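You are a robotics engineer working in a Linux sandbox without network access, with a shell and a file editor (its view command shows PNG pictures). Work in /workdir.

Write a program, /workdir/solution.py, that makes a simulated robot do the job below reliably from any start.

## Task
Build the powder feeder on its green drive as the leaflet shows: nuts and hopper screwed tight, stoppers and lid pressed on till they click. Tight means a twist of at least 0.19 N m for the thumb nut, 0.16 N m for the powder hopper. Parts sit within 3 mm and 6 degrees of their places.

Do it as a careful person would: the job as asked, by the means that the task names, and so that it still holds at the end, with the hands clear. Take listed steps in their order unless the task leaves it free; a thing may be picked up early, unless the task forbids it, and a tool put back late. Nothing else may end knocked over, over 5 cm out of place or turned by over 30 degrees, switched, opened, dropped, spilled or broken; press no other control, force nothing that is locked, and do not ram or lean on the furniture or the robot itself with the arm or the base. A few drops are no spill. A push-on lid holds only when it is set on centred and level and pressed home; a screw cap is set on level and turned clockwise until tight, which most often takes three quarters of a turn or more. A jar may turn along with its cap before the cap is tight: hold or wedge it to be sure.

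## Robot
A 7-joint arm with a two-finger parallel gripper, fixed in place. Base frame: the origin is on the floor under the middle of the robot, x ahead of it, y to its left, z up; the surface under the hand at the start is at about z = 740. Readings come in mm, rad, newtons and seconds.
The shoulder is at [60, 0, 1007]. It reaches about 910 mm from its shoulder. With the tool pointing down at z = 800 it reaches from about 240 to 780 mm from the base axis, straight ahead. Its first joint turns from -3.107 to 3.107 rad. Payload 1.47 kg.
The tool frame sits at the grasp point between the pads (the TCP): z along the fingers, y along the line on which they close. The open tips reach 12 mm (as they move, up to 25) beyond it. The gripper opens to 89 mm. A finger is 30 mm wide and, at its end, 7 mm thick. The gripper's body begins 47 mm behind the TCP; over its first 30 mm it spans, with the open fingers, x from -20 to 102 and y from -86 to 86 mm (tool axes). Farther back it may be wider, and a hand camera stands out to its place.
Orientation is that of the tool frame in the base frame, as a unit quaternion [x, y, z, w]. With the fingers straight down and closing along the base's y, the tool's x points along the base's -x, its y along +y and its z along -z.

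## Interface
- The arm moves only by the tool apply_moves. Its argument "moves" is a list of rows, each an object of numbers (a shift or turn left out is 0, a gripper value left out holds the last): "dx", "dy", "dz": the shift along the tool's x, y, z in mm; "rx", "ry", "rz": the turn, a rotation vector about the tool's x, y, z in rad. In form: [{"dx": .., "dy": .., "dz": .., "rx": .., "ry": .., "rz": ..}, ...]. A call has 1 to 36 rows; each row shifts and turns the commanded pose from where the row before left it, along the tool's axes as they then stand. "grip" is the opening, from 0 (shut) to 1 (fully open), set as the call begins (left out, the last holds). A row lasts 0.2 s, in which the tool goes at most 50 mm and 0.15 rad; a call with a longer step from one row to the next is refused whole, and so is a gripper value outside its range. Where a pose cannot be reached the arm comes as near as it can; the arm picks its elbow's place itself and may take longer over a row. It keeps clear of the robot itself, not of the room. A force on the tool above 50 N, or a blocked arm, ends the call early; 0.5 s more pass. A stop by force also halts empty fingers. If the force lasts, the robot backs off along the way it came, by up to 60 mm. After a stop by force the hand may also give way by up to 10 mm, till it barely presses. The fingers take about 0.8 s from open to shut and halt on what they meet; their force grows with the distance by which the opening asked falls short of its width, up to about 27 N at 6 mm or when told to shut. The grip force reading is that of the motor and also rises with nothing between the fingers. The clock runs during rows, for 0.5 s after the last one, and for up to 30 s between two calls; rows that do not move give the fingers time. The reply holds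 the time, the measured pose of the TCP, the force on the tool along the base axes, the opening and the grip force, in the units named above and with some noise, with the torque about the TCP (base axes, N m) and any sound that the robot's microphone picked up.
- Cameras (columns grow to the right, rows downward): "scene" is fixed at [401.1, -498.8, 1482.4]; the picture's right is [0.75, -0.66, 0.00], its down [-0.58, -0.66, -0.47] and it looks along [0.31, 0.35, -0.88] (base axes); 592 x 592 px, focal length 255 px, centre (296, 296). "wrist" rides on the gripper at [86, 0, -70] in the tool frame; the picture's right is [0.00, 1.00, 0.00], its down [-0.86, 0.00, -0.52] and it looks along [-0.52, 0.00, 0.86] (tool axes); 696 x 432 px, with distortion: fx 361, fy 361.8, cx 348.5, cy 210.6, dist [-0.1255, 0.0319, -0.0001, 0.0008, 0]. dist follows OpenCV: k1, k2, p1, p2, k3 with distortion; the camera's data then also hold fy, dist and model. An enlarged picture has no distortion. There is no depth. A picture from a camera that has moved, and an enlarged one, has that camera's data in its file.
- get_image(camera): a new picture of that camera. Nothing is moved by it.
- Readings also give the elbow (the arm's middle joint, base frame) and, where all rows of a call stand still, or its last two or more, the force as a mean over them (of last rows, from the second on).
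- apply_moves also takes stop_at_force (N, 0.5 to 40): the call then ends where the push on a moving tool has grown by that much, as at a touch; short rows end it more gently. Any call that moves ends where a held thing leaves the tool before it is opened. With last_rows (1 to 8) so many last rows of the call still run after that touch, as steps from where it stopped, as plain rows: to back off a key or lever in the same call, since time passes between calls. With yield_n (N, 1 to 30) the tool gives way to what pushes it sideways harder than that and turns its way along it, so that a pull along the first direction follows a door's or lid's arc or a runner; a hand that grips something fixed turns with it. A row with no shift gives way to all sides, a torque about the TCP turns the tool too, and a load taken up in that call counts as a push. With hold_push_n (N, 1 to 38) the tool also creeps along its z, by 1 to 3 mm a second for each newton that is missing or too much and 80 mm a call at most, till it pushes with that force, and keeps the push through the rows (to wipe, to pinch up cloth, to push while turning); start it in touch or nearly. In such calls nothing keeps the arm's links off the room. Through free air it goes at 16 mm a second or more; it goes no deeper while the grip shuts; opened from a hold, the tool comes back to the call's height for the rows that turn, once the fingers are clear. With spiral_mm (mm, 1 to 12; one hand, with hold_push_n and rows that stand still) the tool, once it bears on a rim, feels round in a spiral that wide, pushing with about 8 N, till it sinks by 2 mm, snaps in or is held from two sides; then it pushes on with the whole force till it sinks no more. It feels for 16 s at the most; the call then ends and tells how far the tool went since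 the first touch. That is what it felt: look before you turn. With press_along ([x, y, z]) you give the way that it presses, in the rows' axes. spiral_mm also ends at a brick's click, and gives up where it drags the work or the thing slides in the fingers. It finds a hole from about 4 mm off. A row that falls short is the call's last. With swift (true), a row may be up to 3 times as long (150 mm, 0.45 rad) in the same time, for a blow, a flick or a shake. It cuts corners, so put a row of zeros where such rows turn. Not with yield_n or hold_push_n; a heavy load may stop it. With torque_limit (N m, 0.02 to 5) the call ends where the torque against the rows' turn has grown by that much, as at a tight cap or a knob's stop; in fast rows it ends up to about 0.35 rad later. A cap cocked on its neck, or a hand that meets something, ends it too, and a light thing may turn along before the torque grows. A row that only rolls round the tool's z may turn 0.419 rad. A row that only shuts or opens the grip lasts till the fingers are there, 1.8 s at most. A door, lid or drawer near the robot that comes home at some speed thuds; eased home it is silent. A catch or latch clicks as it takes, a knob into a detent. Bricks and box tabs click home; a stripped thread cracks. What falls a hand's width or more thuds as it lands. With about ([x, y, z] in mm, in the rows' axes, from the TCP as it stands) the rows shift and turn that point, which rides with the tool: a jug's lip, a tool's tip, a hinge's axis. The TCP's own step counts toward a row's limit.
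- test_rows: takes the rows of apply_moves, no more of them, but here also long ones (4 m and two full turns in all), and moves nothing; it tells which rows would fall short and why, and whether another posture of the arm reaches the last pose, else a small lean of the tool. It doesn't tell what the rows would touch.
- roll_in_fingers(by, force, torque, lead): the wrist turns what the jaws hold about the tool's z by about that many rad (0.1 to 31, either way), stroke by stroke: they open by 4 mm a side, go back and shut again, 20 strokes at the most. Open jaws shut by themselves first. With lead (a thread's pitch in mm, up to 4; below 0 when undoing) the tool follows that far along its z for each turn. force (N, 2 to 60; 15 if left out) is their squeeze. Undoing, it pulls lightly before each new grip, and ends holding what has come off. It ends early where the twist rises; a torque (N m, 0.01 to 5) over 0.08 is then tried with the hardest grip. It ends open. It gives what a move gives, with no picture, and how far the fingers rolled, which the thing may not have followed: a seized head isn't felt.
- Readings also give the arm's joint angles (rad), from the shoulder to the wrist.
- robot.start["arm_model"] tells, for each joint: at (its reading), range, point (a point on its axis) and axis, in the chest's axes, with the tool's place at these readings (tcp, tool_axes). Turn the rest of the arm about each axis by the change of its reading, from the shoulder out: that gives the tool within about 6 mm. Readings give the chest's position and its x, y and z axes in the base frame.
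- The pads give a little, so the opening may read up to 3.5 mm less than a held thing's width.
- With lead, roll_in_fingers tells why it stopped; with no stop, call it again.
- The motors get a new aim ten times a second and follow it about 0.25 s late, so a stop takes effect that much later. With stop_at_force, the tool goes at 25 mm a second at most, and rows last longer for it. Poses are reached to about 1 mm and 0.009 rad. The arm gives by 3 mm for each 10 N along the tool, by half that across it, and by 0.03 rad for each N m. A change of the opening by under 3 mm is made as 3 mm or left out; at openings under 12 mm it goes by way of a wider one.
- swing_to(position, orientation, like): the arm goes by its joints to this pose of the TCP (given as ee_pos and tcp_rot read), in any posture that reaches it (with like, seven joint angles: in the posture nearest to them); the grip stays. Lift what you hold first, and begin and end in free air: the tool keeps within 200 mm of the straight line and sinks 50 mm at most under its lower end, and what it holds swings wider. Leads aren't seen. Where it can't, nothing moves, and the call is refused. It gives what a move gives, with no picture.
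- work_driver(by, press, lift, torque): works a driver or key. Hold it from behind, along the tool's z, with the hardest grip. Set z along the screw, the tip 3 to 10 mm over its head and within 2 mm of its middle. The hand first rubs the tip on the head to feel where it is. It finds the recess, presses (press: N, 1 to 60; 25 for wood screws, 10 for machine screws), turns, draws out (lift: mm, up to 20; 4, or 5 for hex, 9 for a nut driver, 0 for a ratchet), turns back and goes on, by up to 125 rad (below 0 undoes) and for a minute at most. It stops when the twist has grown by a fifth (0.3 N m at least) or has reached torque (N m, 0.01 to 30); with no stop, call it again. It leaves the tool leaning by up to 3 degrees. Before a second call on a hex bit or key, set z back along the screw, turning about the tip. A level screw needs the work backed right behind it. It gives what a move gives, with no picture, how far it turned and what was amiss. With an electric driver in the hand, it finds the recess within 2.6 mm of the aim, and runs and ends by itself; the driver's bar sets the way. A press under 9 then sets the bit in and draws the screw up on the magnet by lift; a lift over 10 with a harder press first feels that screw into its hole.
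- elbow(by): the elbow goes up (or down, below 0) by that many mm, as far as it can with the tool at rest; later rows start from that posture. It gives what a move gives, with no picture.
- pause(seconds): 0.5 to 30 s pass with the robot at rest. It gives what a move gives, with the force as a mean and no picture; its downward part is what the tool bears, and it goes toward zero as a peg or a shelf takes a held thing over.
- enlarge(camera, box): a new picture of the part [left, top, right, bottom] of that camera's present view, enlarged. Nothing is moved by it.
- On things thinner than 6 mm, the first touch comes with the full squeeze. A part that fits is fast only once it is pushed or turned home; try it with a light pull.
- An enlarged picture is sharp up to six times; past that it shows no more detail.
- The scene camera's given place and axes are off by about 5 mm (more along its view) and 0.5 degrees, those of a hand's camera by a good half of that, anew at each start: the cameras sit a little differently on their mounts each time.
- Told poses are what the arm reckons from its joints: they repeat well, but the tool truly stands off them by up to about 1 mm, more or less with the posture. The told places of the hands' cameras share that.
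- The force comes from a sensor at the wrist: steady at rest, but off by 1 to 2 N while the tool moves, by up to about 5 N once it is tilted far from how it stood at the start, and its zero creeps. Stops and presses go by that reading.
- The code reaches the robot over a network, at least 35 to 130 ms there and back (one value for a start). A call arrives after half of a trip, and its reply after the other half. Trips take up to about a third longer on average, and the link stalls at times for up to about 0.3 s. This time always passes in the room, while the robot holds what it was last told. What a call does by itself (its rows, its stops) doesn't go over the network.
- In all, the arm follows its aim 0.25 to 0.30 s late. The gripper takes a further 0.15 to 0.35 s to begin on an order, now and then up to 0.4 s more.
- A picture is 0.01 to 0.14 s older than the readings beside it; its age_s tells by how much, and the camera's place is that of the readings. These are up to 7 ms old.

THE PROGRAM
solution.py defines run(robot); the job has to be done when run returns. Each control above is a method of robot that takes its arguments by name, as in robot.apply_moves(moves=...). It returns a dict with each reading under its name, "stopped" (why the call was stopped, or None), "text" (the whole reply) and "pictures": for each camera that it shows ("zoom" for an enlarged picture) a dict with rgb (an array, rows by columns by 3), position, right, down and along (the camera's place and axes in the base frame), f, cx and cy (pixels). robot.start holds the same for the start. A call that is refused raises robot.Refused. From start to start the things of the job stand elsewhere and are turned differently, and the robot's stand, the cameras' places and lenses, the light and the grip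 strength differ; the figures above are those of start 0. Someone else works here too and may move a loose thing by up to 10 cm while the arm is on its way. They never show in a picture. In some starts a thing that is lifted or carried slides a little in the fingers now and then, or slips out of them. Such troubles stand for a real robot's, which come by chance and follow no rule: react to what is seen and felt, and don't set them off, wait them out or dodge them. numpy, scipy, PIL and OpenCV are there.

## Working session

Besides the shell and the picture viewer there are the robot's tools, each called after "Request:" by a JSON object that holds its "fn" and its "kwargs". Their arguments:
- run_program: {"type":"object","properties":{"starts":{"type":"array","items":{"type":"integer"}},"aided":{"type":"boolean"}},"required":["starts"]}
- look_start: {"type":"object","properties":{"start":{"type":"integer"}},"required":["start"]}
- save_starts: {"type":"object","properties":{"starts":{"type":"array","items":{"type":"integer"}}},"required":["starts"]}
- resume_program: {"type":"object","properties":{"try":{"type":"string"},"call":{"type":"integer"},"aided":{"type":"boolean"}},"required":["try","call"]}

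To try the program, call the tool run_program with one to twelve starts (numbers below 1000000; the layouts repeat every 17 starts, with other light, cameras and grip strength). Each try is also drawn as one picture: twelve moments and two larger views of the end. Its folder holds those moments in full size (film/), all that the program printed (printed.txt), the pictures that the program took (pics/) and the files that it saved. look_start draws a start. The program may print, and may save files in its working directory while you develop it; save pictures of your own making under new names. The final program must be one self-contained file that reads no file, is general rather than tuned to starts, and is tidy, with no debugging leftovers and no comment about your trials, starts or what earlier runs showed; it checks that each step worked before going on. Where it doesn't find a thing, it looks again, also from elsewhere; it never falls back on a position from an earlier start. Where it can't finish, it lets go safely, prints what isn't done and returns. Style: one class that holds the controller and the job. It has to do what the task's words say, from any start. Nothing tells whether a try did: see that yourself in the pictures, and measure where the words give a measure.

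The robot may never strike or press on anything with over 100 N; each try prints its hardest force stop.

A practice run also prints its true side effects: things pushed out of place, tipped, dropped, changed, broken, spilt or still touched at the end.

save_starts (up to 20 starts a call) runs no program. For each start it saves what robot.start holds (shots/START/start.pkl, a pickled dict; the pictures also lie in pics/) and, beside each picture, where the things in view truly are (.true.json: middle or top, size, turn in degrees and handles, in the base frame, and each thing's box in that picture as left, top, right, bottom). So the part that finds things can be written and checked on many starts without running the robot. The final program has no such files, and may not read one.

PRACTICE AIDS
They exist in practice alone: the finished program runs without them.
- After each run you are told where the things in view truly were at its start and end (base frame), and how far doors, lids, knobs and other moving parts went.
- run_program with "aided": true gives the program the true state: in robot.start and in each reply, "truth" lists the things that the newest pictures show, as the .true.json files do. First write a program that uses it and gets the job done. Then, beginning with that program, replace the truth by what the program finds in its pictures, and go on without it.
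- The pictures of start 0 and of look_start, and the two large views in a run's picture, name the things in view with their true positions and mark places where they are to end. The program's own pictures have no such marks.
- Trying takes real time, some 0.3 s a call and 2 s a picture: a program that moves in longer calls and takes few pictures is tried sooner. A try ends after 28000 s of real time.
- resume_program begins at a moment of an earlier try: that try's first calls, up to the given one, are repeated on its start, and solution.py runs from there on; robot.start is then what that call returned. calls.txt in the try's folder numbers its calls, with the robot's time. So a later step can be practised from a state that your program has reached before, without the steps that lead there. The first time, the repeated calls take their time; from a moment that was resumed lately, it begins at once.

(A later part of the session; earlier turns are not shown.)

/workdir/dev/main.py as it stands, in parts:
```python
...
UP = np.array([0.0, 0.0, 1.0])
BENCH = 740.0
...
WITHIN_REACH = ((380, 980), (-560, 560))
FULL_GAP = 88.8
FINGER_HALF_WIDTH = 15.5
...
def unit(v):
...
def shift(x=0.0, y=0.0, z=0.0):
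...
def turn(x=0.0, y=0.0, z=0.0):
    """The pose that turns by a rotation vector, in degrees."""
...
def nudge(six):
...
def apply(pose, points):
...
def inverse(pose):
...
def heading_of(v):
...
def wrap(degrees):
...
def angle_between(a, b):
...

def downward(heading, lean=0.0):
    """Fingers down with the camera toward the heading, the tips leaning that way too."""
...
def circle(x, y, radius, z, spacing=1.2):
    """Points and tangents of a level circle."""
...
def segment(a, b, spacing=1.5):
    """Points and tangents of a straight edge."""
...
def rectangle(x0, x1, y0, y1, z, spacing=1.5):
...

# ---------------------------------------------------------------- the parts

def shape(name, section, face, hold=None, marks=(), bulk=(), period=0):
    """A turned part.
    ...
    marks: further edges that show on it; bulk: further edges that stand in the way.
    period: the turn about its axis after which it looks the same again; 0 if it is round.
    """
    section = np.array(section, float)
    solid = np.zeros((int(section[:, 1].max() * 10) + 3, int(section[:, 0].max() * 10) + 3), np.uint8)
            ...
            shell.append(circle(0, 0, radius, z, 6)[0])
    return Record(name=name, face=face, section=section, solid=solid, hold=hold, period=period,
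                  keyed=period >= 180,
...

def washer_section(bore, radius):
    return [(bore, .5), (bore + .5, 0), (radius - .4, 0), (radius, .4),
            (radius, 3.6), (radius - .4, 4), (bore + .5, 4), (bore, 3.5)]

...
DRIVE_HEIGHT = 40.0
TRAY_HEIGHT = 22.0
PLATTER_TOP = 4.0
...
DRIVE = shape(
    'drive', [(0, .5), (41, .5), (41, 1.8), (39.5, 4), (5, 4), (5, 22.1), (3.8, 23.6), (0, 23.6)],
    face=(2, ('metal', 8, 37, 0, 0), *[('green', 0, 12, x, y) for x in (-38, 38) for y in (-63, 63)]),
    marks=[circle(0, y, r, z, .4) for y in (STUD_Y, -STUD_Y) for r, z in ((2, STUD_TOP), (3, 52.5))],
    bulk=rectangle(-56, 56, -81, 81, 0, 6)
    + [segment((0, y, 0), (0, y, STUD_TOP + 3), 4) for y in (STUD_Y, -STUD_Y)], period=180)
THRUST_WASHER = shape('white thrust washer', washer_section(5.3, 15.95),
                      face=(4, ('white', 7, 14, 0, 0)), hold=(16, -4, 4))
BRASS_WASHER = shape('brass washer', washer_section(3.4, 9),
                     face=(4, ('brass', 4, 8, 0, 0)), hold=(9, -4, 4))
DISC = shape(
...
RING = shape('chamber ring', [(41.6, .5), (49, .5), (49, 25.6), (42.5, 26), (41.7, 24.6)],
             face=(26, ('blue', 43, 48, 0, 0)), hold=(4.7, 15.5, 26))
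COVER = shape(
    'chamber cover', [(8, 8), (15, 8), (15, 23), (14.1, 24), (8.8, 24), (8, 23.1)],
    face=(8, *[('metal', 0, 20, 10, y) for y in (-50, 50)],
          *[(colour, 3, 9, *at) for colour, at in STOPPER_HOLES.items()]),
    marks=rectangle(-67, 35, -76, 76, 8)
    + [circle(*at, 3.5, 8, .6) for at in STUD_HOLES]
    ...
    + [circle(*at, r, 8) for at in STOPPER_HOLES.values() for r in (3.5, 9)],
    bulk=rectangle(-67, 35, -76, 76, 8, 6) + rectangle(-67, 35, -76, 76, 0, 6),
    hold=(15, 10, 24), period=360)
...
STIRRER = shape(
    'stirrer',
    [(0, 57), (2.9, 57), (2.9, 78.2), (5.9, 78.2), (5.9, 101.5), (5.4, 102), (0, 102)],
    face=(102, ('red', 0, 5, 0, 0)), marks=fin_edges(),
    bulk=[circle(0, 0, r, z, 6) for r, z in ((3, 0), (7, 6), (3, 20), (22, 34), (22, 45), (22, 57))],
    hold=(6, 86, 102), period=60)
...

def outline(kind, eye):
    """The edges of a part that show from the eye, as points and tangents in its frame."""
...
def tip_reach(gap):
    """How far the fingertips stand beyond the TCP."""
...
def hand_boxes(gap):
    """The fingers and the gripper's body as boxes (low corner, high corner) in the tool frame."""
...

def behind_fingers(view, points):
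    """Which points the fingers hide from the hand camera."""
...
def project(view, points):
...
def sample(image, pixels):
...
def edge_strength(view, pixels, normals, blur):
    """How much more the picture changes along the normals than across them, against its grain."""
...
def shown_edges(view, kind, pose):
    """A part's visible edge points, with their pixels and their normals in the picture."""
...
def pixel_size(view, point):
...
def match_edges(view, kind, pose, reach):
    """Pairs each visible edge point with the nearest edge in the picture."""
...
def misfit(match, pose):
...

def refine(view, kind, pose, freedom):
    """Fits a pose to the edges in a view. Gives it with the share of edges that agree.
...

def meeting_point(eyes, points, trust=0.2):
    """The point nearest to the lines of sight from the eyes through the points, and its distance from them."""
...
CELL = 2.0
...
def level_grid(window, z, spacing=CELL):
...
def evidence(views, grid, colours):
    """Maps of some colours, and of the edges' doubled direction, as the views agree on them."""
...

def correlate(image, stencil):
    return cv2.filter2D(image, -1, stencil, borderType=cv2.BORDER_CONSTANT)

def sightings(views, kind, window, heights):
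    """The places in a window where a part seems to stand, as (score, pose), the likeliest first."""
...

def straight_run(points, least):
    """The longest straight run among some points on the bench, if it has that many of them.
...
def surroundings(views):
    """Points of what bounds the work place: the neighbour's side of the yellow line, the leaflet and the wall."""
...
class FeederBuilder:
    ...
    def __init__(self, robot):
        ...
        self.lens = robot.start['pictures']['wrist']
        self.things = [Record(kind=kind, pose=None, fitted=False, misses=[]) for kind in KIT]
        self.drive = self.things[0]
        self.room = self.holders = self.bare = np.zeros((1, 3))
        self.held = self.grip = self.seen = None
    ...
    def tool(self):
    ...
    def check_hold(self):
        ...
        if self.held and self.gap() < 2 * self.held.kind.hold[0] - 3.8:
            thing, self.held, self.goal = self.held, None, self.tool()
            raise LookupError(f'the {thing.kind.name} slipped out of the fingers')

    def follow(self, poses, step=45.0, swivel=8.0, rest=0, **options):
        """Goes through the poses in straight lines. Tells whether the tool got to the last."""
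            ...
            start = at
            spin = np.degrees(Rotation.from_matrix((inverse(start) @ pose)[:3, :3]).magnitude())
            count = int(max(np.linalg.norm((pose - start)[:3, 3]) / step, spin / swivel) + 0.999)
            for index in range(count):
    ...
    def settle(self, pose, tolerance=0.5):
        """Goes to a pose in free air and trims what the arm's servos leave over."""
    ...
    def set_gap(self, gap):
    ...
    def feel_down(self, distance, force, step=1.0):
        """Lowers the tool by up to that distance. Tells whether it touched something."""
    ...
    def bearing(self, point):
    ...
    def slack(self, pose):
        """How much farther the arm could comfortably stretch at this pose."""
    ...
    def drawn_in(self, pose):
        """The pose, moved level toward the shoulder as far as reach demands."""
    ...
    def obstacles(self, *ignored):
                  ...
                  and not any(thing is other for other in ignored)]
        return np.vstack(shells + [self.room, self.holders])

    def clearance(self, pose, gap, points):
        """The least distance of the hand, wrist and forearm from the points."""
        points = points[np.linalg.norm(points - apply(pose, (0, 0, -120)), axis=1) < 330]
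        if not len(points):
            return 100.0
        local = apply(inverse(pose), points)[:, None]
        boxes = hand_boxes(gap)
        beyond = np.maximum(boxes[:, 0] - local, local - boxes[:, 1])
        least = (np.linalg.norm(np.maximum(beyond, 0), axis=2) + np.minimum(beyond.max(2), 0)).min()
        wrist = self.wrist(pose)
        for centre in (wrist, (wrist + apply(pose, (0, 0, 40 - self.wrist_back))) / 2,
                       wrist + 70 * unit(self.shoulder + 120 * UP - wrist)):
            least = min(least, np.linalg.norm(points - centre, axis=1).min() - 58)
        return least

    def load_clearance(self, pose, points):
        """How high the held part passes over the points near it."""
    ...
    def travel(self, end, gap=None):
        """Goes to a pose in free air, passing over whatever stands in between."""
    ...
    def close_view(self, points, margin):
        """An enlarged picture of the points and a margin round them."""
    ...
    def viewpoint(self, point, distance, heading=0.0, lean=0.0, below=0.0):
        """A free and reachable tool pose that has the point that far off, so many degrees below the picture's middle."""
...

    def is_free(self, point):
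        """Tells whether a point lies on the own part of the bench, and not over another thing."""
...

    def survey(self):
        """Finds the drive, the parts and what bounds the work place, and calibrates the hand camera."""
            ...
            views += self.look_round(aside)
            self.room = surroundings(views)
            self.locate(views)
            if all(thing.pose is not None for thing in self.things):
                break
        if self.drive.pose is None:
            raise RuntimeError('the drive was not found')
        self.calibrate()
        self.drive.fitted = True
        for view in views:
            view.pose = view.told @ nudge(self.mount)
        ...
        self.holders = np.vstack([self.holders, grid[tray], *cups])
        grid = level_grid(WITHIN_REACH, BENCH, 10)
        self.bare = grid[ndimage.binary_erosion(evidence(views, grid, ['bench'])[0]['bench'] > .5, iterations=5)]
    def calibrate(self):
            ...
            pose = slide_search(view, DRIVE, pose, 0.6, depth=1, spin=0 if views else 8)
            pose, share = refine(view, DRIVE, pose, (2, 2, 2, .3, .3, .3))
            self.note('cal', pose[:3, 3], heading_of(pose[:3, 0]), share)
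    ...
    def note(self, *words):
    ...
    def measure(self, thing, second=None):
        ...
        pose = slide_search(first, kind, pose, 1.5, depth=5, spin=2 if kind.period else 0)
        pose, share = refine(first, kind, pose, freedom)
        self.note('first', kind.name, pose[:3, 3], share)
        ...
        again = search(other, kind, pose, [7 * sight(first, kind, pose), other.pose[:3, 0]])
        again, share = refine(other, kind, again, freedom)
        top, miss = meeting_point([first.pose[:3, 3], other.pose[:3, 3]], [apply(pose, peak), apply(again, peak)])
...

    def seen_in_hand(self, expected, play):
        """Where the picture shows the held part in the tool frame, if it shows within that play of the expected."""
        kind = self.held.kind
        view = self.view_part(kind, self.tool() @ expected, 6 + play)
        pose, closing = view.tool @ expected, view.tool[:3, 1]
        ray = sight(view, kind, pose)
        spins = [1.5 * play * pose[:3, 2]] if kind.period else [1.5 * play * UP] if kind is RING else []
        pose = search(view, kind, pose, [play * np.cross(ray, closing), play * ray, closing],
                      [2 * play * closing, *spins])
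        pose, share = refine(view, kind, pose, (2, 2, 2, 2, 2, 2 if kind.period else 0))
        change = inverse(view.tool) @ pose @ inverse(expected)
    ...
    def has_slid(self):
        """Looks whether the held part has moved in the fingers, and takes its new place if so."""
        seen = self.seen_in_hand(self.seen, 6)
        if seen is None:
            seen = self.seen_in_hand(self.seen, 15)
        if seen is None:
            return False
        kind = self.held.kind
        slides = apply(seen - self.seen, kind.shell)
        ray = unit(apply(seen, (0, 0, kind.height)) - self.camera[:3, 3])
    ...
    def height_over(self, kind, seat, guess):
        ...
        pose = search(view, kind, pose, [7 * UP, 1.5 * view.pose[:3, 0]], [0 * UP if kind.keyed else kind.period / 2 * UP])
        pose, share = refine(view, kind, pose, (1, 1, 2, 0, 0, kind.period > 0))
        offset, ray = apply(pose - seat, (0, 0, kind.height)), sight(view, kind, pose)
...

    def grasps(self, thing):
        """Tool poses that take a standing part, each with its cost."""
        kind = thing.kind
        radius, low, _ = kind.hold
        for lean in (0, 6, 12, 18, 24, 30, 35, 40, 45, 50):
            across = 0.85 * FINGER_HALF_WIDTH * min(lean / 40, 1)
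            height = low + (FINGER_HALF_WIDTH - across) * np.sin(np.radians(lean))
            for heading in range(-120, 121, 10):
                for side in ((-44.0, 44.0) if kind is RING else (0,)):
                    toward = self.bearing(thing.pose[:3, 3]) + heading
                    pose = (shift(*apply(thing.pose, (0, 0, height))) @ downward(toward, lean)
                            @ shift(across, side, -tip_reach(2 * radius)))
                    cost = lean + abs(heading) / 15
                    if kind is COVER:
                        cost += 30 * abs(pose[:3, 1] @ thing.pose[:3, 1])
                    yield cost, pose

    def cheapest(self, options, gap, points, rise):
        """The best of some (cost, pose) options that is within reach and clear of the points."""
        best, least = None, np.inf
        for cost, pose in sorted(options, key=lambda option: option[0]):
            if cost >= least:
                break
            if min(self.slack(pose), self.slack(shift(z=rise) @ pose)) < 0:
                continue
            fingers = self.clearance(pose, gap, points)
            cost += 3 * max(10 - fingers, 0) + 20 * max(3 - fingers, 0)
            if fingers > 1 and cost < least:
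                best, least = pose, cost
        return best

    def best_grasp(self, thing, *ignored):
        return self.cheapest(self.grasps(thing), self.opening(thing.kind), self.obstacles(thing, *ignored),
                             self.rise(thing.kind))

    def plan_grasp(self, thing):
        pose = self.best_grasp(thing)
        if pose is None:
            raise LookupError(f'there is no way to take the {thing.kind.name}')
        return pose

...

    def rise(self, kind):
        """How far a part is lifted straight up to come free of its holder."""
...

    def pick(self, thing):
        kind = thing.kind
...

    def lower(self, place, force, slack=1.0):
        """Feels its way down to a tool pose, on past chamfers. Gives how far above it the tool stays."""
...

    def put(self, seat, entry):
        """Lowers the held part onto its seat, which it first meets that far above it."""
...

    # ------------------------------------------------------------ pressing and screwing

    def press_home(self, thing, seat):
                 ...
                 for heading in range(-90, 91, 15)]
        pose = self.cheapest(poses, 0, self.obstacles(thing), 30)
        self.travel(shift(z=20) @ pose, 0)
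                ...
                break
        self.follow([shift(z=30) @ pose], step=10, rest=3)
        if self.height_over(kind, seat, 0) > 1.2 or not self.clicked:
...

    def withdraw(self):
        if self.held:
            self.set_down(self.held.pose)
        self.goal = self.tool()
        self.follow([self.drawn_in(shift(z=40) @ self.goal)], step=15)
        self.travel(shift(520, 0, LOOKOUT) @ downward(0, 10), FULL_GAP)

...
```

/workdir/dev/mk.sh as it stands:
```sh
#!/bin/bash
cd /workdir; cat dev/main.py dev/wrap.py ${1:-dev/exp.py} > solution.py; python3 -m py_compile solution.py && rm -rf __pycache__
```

View /workdir/pics/a.png

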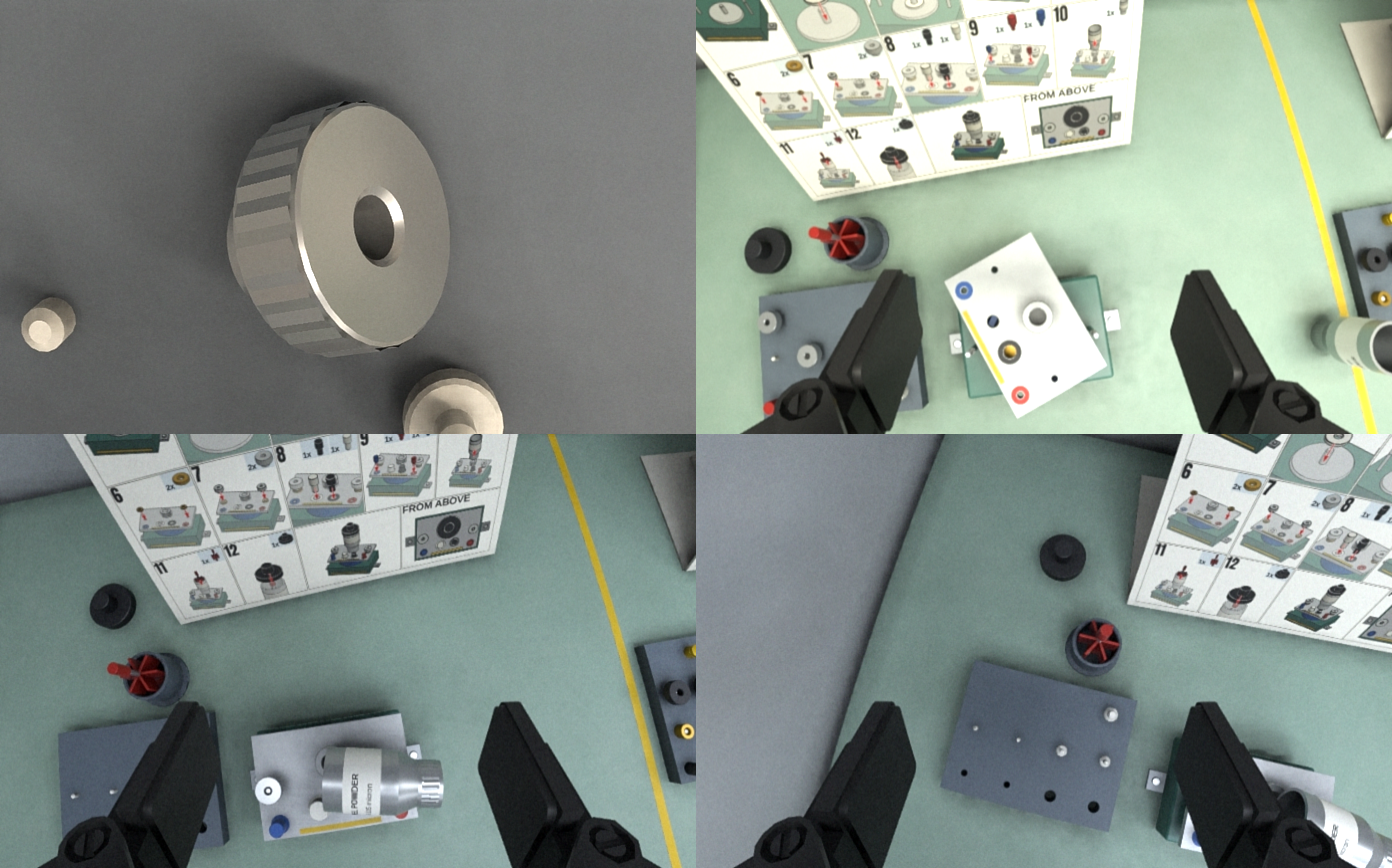

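```bash
cd /workdir && cp dev/main.py dev/main_v1.py && python3 - <<'E'
s=open('dev/main.py').read()
def rep(a,b,n=1):
    global s
    assert s.count(a)==n, (s.count(a), a)
    s=s.replace(a,b)
def between(a,b,new):
    global s
    i=s.index(a); j=s.index(b,i)
    s=s[:i]+new+s[j:]

# ---- geometry and parts
rep('''def downward(heading''','''def turn_between(a, b):
    return np.degrees(Rotation.from_matrix(a[:3, :3].T @ b[:3, :3]).magnitude())


def tilt_of(pose):
    return angle_between(pose[:3, 2], UP)


def downward(heading''')
rep('''# ---------------------------------------------------------------- the parts
''','''def plate(x0, x1, y0, y1, z):
    return [segment((x, y0, z), (x, y1, z), 4) for x in np.linspace(x0, x1, (x1 - x0) // 4)]


# ---------------------------------------------------------------- the parts
''')
rep("marks=(), bulk=(), period=0):","marks=(), bulk=(), period=0, reversible=False):")
rep('''    period: the turn about its axis after which it looks the same again; 0 if it is round.
''','''    period: the turn about its axis after which it looks the same again; 0 if it is round.
    reversible: whether it is the same either way up.
''')
between("    return Record(name=name, face=face","\n\ndef washer_section",'''    shell, (radius, height) = np.vstack(shell), section.max(0)
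    return Record(name=name, face=face, section=section, solid=solid, hold=hold, period=period,
                  keyed=period >= 180, reversible=reversible, radius=radius, height=height,
                  edges=[circle(0, 0, r, z) for r, z in section if r > 0] + list(marks), shell=shell,
                  size=2 * np.linalg.norm(shell - height / 2 * UP, axis=1).max(),
                  stands=section[section[:, 1] < 1.5, 0].max(initial=0) > height / 6, lies=height > radius)
''')
rep("    bulk=rectangle(-56, 56, -81, 81, 0, 6)\n","    bulk=plate(-56, 56, -81, 81, 0)\n")
rep("bulk=rectangle(-67, 35, -76, 76, 8, 6) + rectangle","bulk=plate(-67, 35, -76, 76, 8) + rectangle")
rep("hold=(16, -4, 4))","hold=(16, -4, 4), reversible=True)")
rep("hold=(9, -4, 4))","hold=(9, -4, 4), reversible=True)")
rep("hold=(4.7, 15.5, 26))","hold=(4.7, 15.5, 26), reversible=True)")
rep('''def outline(kind, eye):''','''def middle_of(kind, pose):
    return apply(pose, (0, 0, kind.height / 2))


def on_its_side(kind, spot, heading):
    """The pose of a part that lies over a spot, with its top toward the heading."""
    return shift(*(spot + kind.radius * UP)) @ turn(z=heading) @ turn(y=90) @ shift(z=-kind.height / 2)


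def outline(kind, eye):''')
rep('''def behind_fingers(view''','''def lowest_tip(pose, gap):
    """The lowest corner of the fingertips."""
    corners = apply(pose, [(x, y, tip_reach(gap)) for x in (-FINGER_HALF_WIDTH, FINGER_HALF_WIDTH)
                           for y in (-gap / 2 - 7, gap / 2 + 7)])
    return corners[:, 2].min()


def behind_fingers(view''')

# ---- fitting
between("def refine(view","def meeting_point",'''def refine(views, kind, pose, freedom):
    """Fits a pose to the edges in some views. Gives it with the share of edges that agree.

    freedom: how far the pose may be expected to be off, in mm along and degrees about the part's axes.
    """
    start, amount, freedom = pose, np.zeros(6), np.array(freedom, float)

    def misfits(pose):
        return np.concatenate([misfit(match, pose) for match in matches])

    for reach in (3.0, 2.0, 1.5):
        matches = [match_edges(view, kind, pose, reach) for view in views]
        if len(misfits(pose)) < 12:
            return start, 0.0
        amount = least_squares(lambda a: np.r_[misfits(start @ nudge(a * freedom)), a],
                               amount, loss='soft_l1', f_scale=0.5).x
        pose = start @ nudge(amount * freedom)
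    return pose, (np.abs(misfits(pose)) < 1).sum() / sum(match.count for match in matches)


def shrunk(view, point, cell):
    """The view with coarser pixels, each that many mm wide at the point."""
    scale = min(pixel_size(view, point) / cell, 1)
    return Record(rgb=cv2.resize(view.rgb, None, fx=scale, fy=scale, interpolation=cv2.INTER_AREA),
                  fx=view.fx * scale, fy=view.fy * scale, cx=(view.cx + .5) * scale - .5,
                  cy=(view.cy + .5) * scale - .5, dist=view.dist, slopes={}, pose=view.pose, tool=view.tool,
                  gap=view.gap)


def attitudes(kind, heading):
    """The ways in which a part may lie, about 12 degrees apart."""
    spins = heading + np.array((-8, 0, 8) if kind.keyed else np.arange(0, kind.period or 1, 20))
    for tilt in range(0, 37 if kind.keyed else 97 if kind.reversible else 181, 12):
        for a in np.linspace(0, 2 * np.pi, int(30 * np.sin(np.radians(tilt))) + 1, endpoint=False):
            for spin in spins:
                yield turn(tilt * np.cos(a), tilt * np.sin(a)) @ turn(z=spin)


def lie_of(views, kind, guess):
    """Tries every attitude of a part near a guessed pose. Gives the best pose with its share of edges."""
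    middle, cell = middle_of(kind, guess), max(kind.size / 50, 0.5)
    levels = [[shrunk(view, middle, cell / finer) for view in views] for finer in (1, 2, 4)]
    steps = 1.5 * np.arange(-12, 13)
    offsets = np.stack(np.meshgrid(steps, steps), -1)[:, :, None]
    shifts = cell * np.stack(np.meshgrid(steps, steps, steps), -1).reshape(-1, 3)
    lookups = [(project(view, middle + shifts) - project(view, middle)) / 1.5 + 12 for view in levels[0]]
    found = []
    for attitude in attitudes(kind, heading_of(guess[:3, 0])):
        pose, scores = shift(*middle) @ attitude @ shift(z=-kind.height / 2), np.zeros(len(shifts))
        for view, lookup in zip(levels[0], lookups):
            _, pixels, normals = shown_edges(view, kind, pose)
            stride = len(pixels) // 100 + 1
            if len(pixels) >= 20:
                strength = edge_strength(view, pixels[::stride] + offsets, normals[::stride], 1.0)
                scores += sample((strength / (strength + 3)).mean(-1).astype(np.float32), lookup)
        found.append((shift(*shifts[scores.argmax()]) @ pose, scores.max()))
    for count, level in zip((24, 12, 6), levels):
        found = [refine(level, kind, pose, (10, 10, 10, 10, 10, 10 if kind.period else 0))
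                 for pose, _ in sorted(found, key=lambda fit: -fit[1])[:count]]
    return max(found, key=lambda fit: fit[1])


''')
rep("refine(view, DRIVE","refine([view], DRIVE")
rep("refine(first, kind","refine([first], kind")
rep("refine(other, kind","refine([other], kind")
rep("refine(view, kind, pose, (2, 2, 2, 2","refine([view], kind, pose, (2, 2, 2, 2")
rep("refine(view, kind, pose, (1, 1, 2","refine([view], kind, pose, (1, 1, 2")

# ---- finding
rep('''def correlate(image''','''def flank_score(kind, angle, colours, edges):
    """How well a part on its side, with its top toward that angle, suits each cell of the maps."""
    half = int(kind.size / 2 / CELL) + 3
    along, aside, _ = np.moveaxis(
        apply(turn(z=-angle), level_grid([(-half * CELL, half * CELL + 1)] * 2, 0)), -1, 0)
    widths = (kind.solid * np.arange(kind.solid.shape[1])).max(1) / 10
    width = np.interp(10 * (along + kind.height / 2), np.arange(len(widths)), widths, left=0, right=0)
    stencil = np.clip((width - np.abs(aside)) / CELL + .5, 0, width > 0).astype(np.float32)
    gx, gy = np.gradient(ndimage.gaussian_filter(stencil, .5))
    agreement = (correlate(edges[0], gx * gx - gy * gy) + correlate(edges[1], 2 * gx * gy)) / (gx * gx + gy * gy).sum()
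    return np.maximum(correlate(colours[kind.face[1][0]], stencil / stencil.sum()), 0) * np.maximum(agreement, 0)


def correlate(image''')
between("def sightings(","def straight_run",'''def sightings(views, kind, window, heights, lying=False):
    """The places in a window where a part seems to stand, or to lie, as (score, pose)."""
    found = []
    for z in heights:
        grid = level_grid(window, z + (kind.radius if lying else kind.face[0]))
        maps = evidence(views, grid, sorted({ring[0] for ring in kind.face[1:]}))
        for angle in (range(0, 360, 15) if lying
                      else np.arange(0, kind.period, 4) - kind.period / 2 if kind.keyed else (0,)):
            score = (flank_score if lying else face_score)(kind, angle, *maps)
            peaks = (score == cv2.dilate(score, np.ones((9, 9)))) & (score > max(.1, score.max() / 4))
            for peak, (x, y, _) in zip(score[peaks], grid[peaks]):
                found.append((peak, on_its_side(kind, (x, y, z), angle) if lying else shift(x, y, z) @ turn(z=angle)))
    return found


''')

# ---- controller
rep("pose=None, fitted=False, misses=[])","pose=None, fitted=False, upset=False, misses=[], failed=[])\n                      ")
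rep("self.room = self.holders = self.bare","self.room = self.tray = self.cup = self.pegs = self.bare")
rep("shells + [self.room, self.holders])","shells + [self.room, self.tray, self.cup, self.pegs])")
rep('''            thing, self.held, self.goal = self.held, None, self.tool()
''','''            thing, self.held, self.goal = self.held, None, self.tool()
            thing.pose, thing.upset = self.goal @ self.grip, True
''')
rep('''            spin = np.degrees(Rotation.from_matrix((inverse(start) @ pose)[:3, :3]).magnitude())
            count = int(max(np.linalg.norm((pose - start)[:3, 3]) / step, spin / swivel) + 0.999)''',
'''            count = int(max(np.linalg.norm((pose - start)[:3, 3]) / step, turn_between(start, pose) / swivel) + 0.999)''')
between("    def clearance(self","    def load_clearance",'''    def clearance(self, pose, gap, points):
        """The least distance, up to 25, of the hand, wrist and forearm from the points and the bench."""
        boxes = hand_boxes(gap)
        local = apply(inverse(pose), points)
        local = local[((local > boxes.min((0, 1)) - 25) & (local < boxes.max((0, 1)) + 25)).all(1), None]
        beyond = np.maximum(boxes[:, 0] - local, local - boxes[:, 1])
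        least = (np.linalg.norm(np.maximum(beyond, 0), axis=2) + np.minimum(beyond.max(2), 0)).min(initial=25)
        least = min(least, (boxes[8:] * pose[2, :3]).min(1).sum(1).min() + pose[2, 3] - BENCH)
        wrist = self.wrist(pose)
        for centre in (wrist, (wrist + apply(pose, (0, 0, 40 - self.wrist_back))) / 2,
                       wrist + 70 * unit(self.shoulder + 120 * UP - wrist)):
            least = min(least, np.linalg.norm(points - centre, axis=1).min(initial=centre[2] - BENCH) - 58)
        return least

''')
between("    def is_free(self","    def survey(self",'''    def is_free(self, kind, pose):
        """Tells whether a part could be at this pose: on the own side of the bench, and not in another thing."""
        base = np.r_[middle_of(kind, pose)[:2], apply(pose, kind.shell)[:, 2].min()]
        for thing in self.things:
            if thing.pose is not None:
                local, shell = apply(inverse(thing.pose), base), thing.kind.shell[:, :2]
                if -45 < local[2] < thing.kind.face[0] - 4 + 30 * (not thing.fitted) and (
                        ((local[:2] > shell.min(0)) & (local[:2] < shell.max(0))).all() if thing.kind.keyed
                        else np.linalg.norm(local[:2]) < np.linalg.norm(shell, axis=1).max() + 3):
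                    return False
        return np.linalg.norm((self.room - base)[:, :2], axis=1).min() > 10

    def likeliest(self, thing, views):
        """The pose at which the views show a thing best; one that was upset may lie anywhere, and anyhow."""
        kind = thing.kind
        heights = [DRIVE_HEIGHT] if kind is DRIVE else [0] if kind is COVER else np.arange(0, 33, 4)
        searches = [(WITHIN_REACH, heights)]
        if thing.upset:
            x, y = self.drive.pose[:2, 3]
            searches = [(WITHIN_REACH, np.arange(0, 41, 4)),
                        (((x - 110, x + 110), (y - 140, y + 140)), np.arange(44, 181 if kind is STIRRER else 105, 4))]
        found = []
        for window, heights in searches:
            for lying in (False, True) if thing.upset and kind.lies else (False,):
                for score, pose in sightings(views, kind, window, BENCH + np.array(heights), lying):
                    misses = sum(np.linalg.norm((middle_of(kind, pose) - miss)[:2]) < 5 + kind.size / 4
                                 for miss in thing.misses)
                    found.append((score * 0.5 ** misses, pose))
        for score, pose in sorted(found, key=lambda sighting: -sighting[0]):
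            if score > 0.12 and self.is_free(kind, pose):
                self.note('found', kind.name, pose[:3, 3], heading_of(pose[:3, 0]), tilt_of(pose), score)
                return pose
        return None

    def locate(self, views):
        """Finds all things that are still loose in the views, and the bare pegs of the tray."""
        loose = sorted((thing for thing in self.things if not thing.fitted), key=lambda thing: thing.upset)
        for thing in loose:
            thing.pose = None
        for thing in loose:
            thing.pose = self.likeliest(thing, views)
        grid = level_grid(WITHIN_REACH, BENCH + TRAY_HEIGHT + PEG_HEIGHT)
        pegs = grid[evidence(views, grid, ['metal'])[0]['metal'] > .5]
        pegs = pegs[KDTree(self.tray[:, :2]).query(pegs[:, :2])[0] < 3]
        parts = [apply(thing.pose, thing.kind.shell) for thing in self.things if thing.pose is not None]
        self.pegs = pegs[KDTree(np.vstack(parts + [self.room])[:, :2]).query(pegs[:, :2])[0] > 6]

''')
between("        self.room = surroundings(views)\n        self.locate(views)\n        grid = level_grid(WITHIN_REACH, BENCH + TRAY","        grid = level_grid(WITHIN_REACH, BENCH, 10)",'''        self.room = surroundings(views)
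        grid = level_grid(WITHIN_REACH, BENCH + TRAY_HEIGHT, 4)
        tray = ndimage.binary_opening(evidence(views, grid, ['tray'])[0]['tray'] > .5, np.ones((4, 4)))
        self.tray = np.vstack([self.tray, grid[ndimage.binary_fill_holes(ndimage.binary_closing(tray, iterations=4))]])
        self.locate(views)
        for thing in self.things:
            if thing.kind is STIRRER and thing.pose is not None:
                self.cup = apply(thing.pose, circle(0, 0, 28, 41, 6)[0])
''')
rep("TRAY_HEIGHT = 22.0","TRAY_HEIGHT, PEG_HEIGHT = 22.0, 8.0")
rep('''    def seen_in_hand(self''','''    def inspect(self, thing):
        """Measures a part from three sides, however it lies. Tells whether it is there."""
        kind, views = thing.kind, []
        middle = middle_of(kind, thing.pose)
        for heading, lean, below in ((0, 10, -20), (-75, 0, -10), (75, 0, -10)):
            self.travel(self.viewpoint(middle, 150 + kind.size / 2, heading, lean, below), FULL_GAP)
            views.append(self.close_view(middle[None], 0.7 * kind.size + 6))
        pose, share = lie_of(views, kind, thing.pose)
        self.note('inspect', kind.name, middle_of(kind, pose), tilt_of(pose), heading_of(pose[:3, 2]), share)
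        if share > 0.4:
            thing.pose = pose
        return share > 0.4

    def seen_in_hand(self''')

between("    def grasps(self","    def rise(self",'''    def grasps(self, thing):
        """Tool poses that take a part across its axis, each with its cost."""
        kind, axis = thing.kind, thing.pose[:3, 2]
        radius, low, top = kind.hold
        middle = apply(thing.pose, (0, 0, (low + top) / 2))
        depth = abs(axis[2]) * (top - low) / 2 + np.hypot(*axis[:2]) * min(radius + 2, 14)
        for heading in range(-130, 131, 10):
            toward = self.bearing(middle) + heading
            closing = downward(toward)[:3, 1]
            if abs(closing @ axis) > 0.1:
                continue
            square = shift(*middle) @ turn(*(np.degrees(closing @ axis) * unit(np.cross(axis, closing))))
            for lean in range(-48, 67, 6):
                across = 0.85 * FINGER_HALF_WIDTH * np.clip(lean / 40, -1, 1)
                height = (FINGER_HALF_WIDTH - abs(across)) * abs(np.sin(np.radians(lean))) - depth
                hand = square @ shift(z=height) @ downward(toward, lean)
                cost = ((abs(lean) + angle_between(hand[:3, 2], -axis)) / 2 + 5 * (lean < 0) + abs(heading) / 15
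                        + 30 * kind.keyed * abs(closing @ thing.pose[:3, 1])
                        + 40 * sum(turn_between(hand, failed) < 20 for failed in thing.failed))
                for side in (-44.0, 44.0) if kind is RING else (0,):
                    yield cost, hand @ shift(across, side, -tip_reach(2 * radius))

    def cheapest(self, options, gap, points, rise, lift=0.0, price=0.0, sequel=lambda pose: 0.0):
        """The best of some (cost, pose) options that is within reach and clear of the points, or None.

        The fingertips may stand just over what lies beneath them, and the pose may be lifted for
        that, at a price for each mm. The sequel tells what else a pose will cost.
        """
        best, ahead = Record(pose=None, cost=np.inf), shift(z=tip_reach(gap - 14) - tip_reach(gap))
        for cost, pose in sorted(options, key=lambda option: option[0]):
            if cost >= best.cost:
                break
            if min(self.slack(pose), self.slack(shift(z=rise) @ pose)) < 0:
                continue
            near = points[np.linalg.norm(points - apply(pose, (0, 0, -120)), axis=1) < 300]
            afar = np.linalg.norm((near - apply(pose, (0, 0, tip_reach(gap))))[:, :2], axis=1) > gap / 2 + 35
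            for height in np.arange(0, lift + 0.1, 1.5):
                lifted = shift(z=height) @ pose
                floor = lowest_tip(lifted @ ahead, gap) - 0.5
                if floor < BENCH or cost + price * height >= best.cost:
                    continue
                room = self.clearance(lifted @ ahead, gap, near[afar | (near[:, 2] > floor)])
                total = cost + price * height + 3 * max(10 - room, 0) + 20 * max(3 - room, 0)
                if room > 1 and total < best.cost:
                    total += sequel(lifted)
                    if total < best.cost:
                        best = Record(pose=lifted, cost=total, lift=height)
        return None if best.pose is None else best

    def best_place(self, kind, grip, goal, points):
        """The best tool pose that brings a part to its goal, or as near over it as the fingertips allow."""
        options = []
        for angle in (0,) if kind.keyed else range(0, 360, 10):
            pose = goal.pose @ turn(z=angle) @ inverse(grip)
            heading = wrap(heading_of(pose[:3, 1]) + 90 - self.bearing(pose[:3, 3]))
            if abs(heading) < 150 and tilt_of(pose) > 110 and abs(pose[2, 1]) < 0.35:
                options.append((abs(heading) / 10 + turn_between(pose, self.goal) / 12 + 50 * abs(pose[2, 1]), pose))
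        return self.cheapest(options, 2 * kind.hold[0] + 7, points, goal.entry + 20, goal.entry / 2, 25)

    def best_grasp(self, thing, goal, *ignored):
        """The best grasp of a part that also serves to bring it to the goal."""
        kind, others = thing.kind, self.obstacles(thing, *ignored)
        slant = np.hypot(*thing.pose[:2, 2])

        def placing(pose):
            place = self.best_place(kind, inverse(pose) @ thing.pose, goal, others)
            return np.inf if place is None else slant * place.cost

        lift = np.interp(slant, (0, 1), (min(kind.hold[2] - kind.hold[1] - 2, 8), min(kind.hold[0] - 2.5, 9)))
        return self.cheapest(self.grasps(thing), self.opening(kind), self.obstacles(*ignored),
                             self.rise(kind), lift, 8, placing)

    def resting_places(self, thing):
        """Goals for a part on the bare bench, within easy reach and well away from everything."""
        kind = thing.kind
        reach = np.linalg.norm((self.bare - self.shoulder)[:, :2], axis=1)
        room = KDTree(self.obstacles(thing)[:, :2]).query(self.bare[:, :2])[0]
        way = np.linalg.norm(self.bare - thing.pose[:3, 3], axis=1)
        spot = self.bare[np.argmax(np.minimum(room, 150) - np.abs(reach - 450) / 2 - way / 10)]
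        poses = [shift(*spot) @ turn(z=heading_of(self.drive.pose[:3, 0]))] * kind.stands
        poses += [on_its_side(kind, spot, self.bearing(spot) + away) for away in (130, -130, 90, -90)] * kind.lies
        return [Record(pose=pose, entry=12) for pose in poses]

    def plan_move(self, thing, goals):
        """The first of the goals to which a part can be brought, and the grasp for that."""
        for goal in goals:
            grasp = self.best_grasp(thing, goal)
            if grasp:
                return goal, grasp
        raise LookupError(f'there is no way to take the {thing.kind.name}')

    def make_room(self, thing, goal):
        """Sets aside a part on the bench, if there is one that keeps the hand from a thing."""
        if self.best_grasp(thing, goal) is None:
            for other in self.things:
                if (other is not thing and not other.fitted and other.pose is not None and other.kind.stands
                        and other.pose[2, 3] < BENCH + 10 and np.linalg.norm((other.pose - thing.pose)[:3, 3]) < 250
                        and self.best_grasp(thing, goal, other)):
                    self.set_down(self.pick(other, self.resting_places(other)))
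                    return

''')
between("    def pick(self","    def lower(self",'''    def height_to_clear(self, thing, pose):
        """How far the tool has to rise from a pose for the fingertips to be well over a part."""
        return apply(thing.pose, thing.kind.shell)[:, 2].max() - lowest_tip(pose, 2 * thing.kind.hold[0]) + 18

    def pick(self, thing, goals):
        """Measures a part and lifts it, with a grasp that suits one of the goals. Gives that goal."""
        kind = thing.kind

        def hover(pose):
            return shift(z=self.height_to_clear(thing, pose)) @ pose

        standing = tilt_of(thing.pose) < 1 and self.measure(thing, lambda: hover(self.plan_move(thing, goals)[1].pose))
        if not standing and not (thing.upset and self.inspect(thing)):
            thing.misses.append(middle_of(kind, thing.pose))
            thing.upset = True
            raise LookupError(f'the {kind.name} is not where it was seen')
        goal, grasp = self.plan_move(thing, goals)
        self.note('grasp', grasp.pose[:3, 3], heading_of(grasp.pose[:3, 0]), 180 - tilt_of(grasp.pose), grasp.lift, goals.index(goal))
        thing.failed.append(grasp.pose)
        self.travel(hover(grasp.pose), self.opening(kind))
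        self.settle(shift(z=-13) @ hover(grasp.pose), 0.7)
        if self.feel_down(self.goal[2, 3] - grasp.pose[2, 3] + min(grasp.lift, 2.5), 5, step=2):
            if self.tool()[2, 3] > grasp.pose[2, 3] + 3:
                raise LookupError(f'the fingers met something on their way round the {kind.name}')
            self.follow([shift(z=0.5 + tip_reach(2 * kind.hold[0]) - tip_reach(self.gap())) @ self.goal], rest=1)
        expected = inverse(self.tool()) @ thing.pose
        self.set_gap(0)
        if abs(self.gap() - 2 * kind.hold[0]) > 3:
            raise LookupError(f'the fingers missed the {kind.name}')
        top = (0, 0, kind.height)
        expected[1, 3] = (inverse(grasp.pose) @ thing.pose)[1, 3]
        self.seen = self.seen_in_hand(kind, expected, 1.5 if standing else 4)
        if self.seen is None:
            raise LookupError(f'the {kind.name} does not sit in the fingers as it should')
        self.grip = shift(y=apply(self.seen - expected, top)[1]) @ expected if standing else self.seen
        self.held, self.clicked = thing, False
        thing.failed.pop()
        self.follow([shift(z=self.rise(kind)) @ self.goal], step=8, rest=2)
        return goal

    def plan_place(self, goal):
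        place = self.best_place(self.held.kind, self.grip, goal, self.obstacles())
        if place is None:
            raise LookupError(f'the hand cannot bring the {self.held.kind.name} to its place with this grip')
        return place.pose

''')
rep('''    def seen_in_hand(self, expected, play):
        """Where the picture shows the held part in the tool frame, if it shows within that play of the expected."""
        kind = self.held.kind
''','''    def seen_in_hand(self, kind, expected, play):
        """Where the picture shows a gripped part in the tool frame, if it shows within that play of the expected."""
''')
rep('''        seen = self.seen_in_hand(self.seen, 6)
        if seen is None:
            seen = self.seen_in_hand(self.seen, 15)
        if seen is None:
            return False
        kind = self.held.kind
''','''        kind = self.held.kind
        seen = self.seen_in_hand(kind, self.seen, 6)
        if seen is None:
            seen = self.seen_in_hand(kind, self.seen, 15)
        if seen is None:
            return False
''')
between("    def put(self","    # ------------------------------------------------------------ pressing",'''    def hover_over(self, goal, height):
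        """The tool's pose at a goal, and its pose with the held part that high over the goal's entry."""
        place = self.plan_place(goal)
        return place, shift(z=goal.entry + height - (place @ self.grip - goal.pose)[2, 3]) @ place

    def put(self, goal):
        """Lowers the held part onto its seat."""
        self.travel(self.hover_over(goal, 14)[1])
        for spiral in (2.5, 2.5, 4, 4):
            self.has_slid()
            place, above = self.hover_over(goal, 3)
            self.note('place', place[:3, 3], heading_of(place[:3, 0]), angle_between(place[:3, 2], -UP), (place @ self.grip - goal.pose)[2, 3])
            self.settle(above)
            left = self.lower(place, 5)
            if left > 3 and not self.has_slid():
                self.note('blocked', left, (self.tool() @ self.grip - goal.pose)[:3, 3])
                self.follow([], rest=10, hold_push_n=6, spiral_mm=spiral, press_along=(-self.goal[2, :3]).tolist())
                self.goal = self.tool()
                left = self.lower(place, 5)
            self.note('short by', left, (self.tool() @ self.grip - goal.pose)[:3, 3])
            if left <= 3 or (self.tool() @ self.grip - goal.pose)[2, 3] < 2:
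                return
            self.follow([shift(z=(above - self.tool())[2, 3] + 6) @ self.goal], step=4, rest=3)
        raise LookupError(f'the {self.held.kind.name} does not go into its place')

    def release(self):
        """Opens the fingers a little and draws them up off the part."""
        thing, self.held = self.held, None
        thing.pose = self.tool() @ self.grip
        self.set_gap(2 * thing.kind.hold[0] + 7)
        self.follow([shift(z=self.height_to_clear(thing, self.goal) + 2) @ self.goal], step=10, rest=3)

    def set_down(self, goal):
        """Sets the held part down, by feel, at a goal that is not its seat."""
        thing = self.held
        self.travel(self.hover_over(goal, 14)[1])
        self.has_slid()
        place, above = self.hover_over(goal, 0)
        self.settle(above)
        self.lower(place, 5)
        self.release()
        thing.pose, thing.misses, thing.failed = goal.pose, [], []
        thing.upset = tilt_of(goal.pose) > 1

    def free_hand(self):
        """Sets down whatever is held, on the bench or else where it came from, and draws the hand up."""
        self.goal = self.tool()
        if self.held:
            thing, points = self.held, self.obstacles()
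            goals = self.resting_places(thing) + [Record(pose=thing.pose, entry=self.rise(thing.kind) - 10)]
            self.set_down(next((goal for goal in goals if self.best_place(thing.kind, self.grip, goal, points)), goals[-1]))
        self.set_gap(min(self.gap() + 8, FULL_GAP))
        self.follow([self.drawn_in(shift(z=50) @ self.goal)], step=15)
        self.raise_elbow()

    def has_landed(self, thing, goal):
        """Looks whether a part that was let go near its seat has come to sit there."""
        if thing.pose is None or np.linalg.norm((thing.pose - goal.pose)[:2, 3]) > 15:
            return False
        thing.pose = goal.pose
        return (self.measure(thing) and np.linalg.norm((thing.pose - goal.pose)[:3, 3]) < 3
                and (not thing.kind.keyed or turn_between(thing.pose, goal.pose) < 3))

    def fit(self, kind, seat, entry, rest=0.0):
        """Fetches a part and sets it on its seat, which it first meets at the entry's height.

        It comes to rest that high over the seat. Gives the thing.
        """
        thing = next(thing for thing in self.things if thing.kind is kind and not thing.fitted)
        goal, in_doubt = Record(pose=seat @ shift(z=rest), entry=entry), False
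        for attempt in range(12):
            try:
                if in_doubt:
                    self.free_hand()
                    if self.has_landed(thing, goal):
                        break
                    self.locate(self.look_round((0, -6, 4)[attempt % 3]))
                    in_doubt = False
                if thing.pose is None:
                    thing.upset = True
                    raise LookupError(f'the {kind.name} was not found')
                self.make_room(thing, goal)
                reached = self.pick(thing, [goal] + self.resting_places(thing))
                if reached is not goal:
                    self.set_down(reached)
                    continue
                self.put(goal)
                self.release()
                thing.upset = True
                height = self.height_over(kind, seat, rest)
                if height > rest + 3.2:
                    raise LookupError(f'the {kind.name} sits too high')
                thing.pose = seat @ shift(z=height)
                break
            except LookupError as mishap:
                print(f'Looking again: {mishap}.')
                self.note('MISHAP', mishap)
                in_doubt = True
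        else:
            raise RuntimeError(f'the {kind.name} could not be fitted')
        thing.pose, thing.fitted = seat @ shift(z=(thing.pose - seat)[2, 3] if rest else 0), True
        return thing

''')
between("        pose = self.cheapest(poses, 0","        self.follow([shift(z=30) @ pose]",'''        press = self.cheapest(poses, 0, self.obstacles(thing), 30)
        if press is None:
            raise RuntimeError(f'the fingers cannot get at the {kind.name}')
        pose = press.pose
        self.travel(shift(z=20) @ pose, 0)
        self.settle(shift(z=7) @ pose, 0.8)
        self.feel_down(10, 4)
        for depth in (7.5, 2.5, 2.5):
            if not self.clicked:
                self.follow([shift(z=-depth) @ self.goal], step=1.5, rest=1)
''')
between("    def withdraw(self","        self.travel(shift(520",'''    def withdraw(self):
        self.free_hand()
''')
open('dev/main.py','w').write(s)
E
python3 -m py_compile dev/main.py; rm -rf dev/__pycache__; grep -n "upset" dev/main.py | cut -c1-150
```

```text
682:        self.things = [Record(kind=kind, pose=None, fitted=False, upset=False, misses=[], failed=[])
714:            thing.pose, thing.upset = self.goal @ self.grip, True
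904:        """The pose at which the views show a thing best; one that was upset may lie anywhere, and anyhow."""
908:        if thing.upset:
914:            for lying in (False, True) if thing.upset and kind.lies else (False,):
927:        loose = sorted((thing for thing in self.things if not thing.fitted), key=lambda thing: thing.upset)
1216:        if not standing and not (thing.upset and self.inspect(thing)):
1218:            thing.upset = True
1303:        thing.upset = tilt_of(goal.pose) > 1
1340:                    thing.upset = True
1349:                thing.upset = True
```

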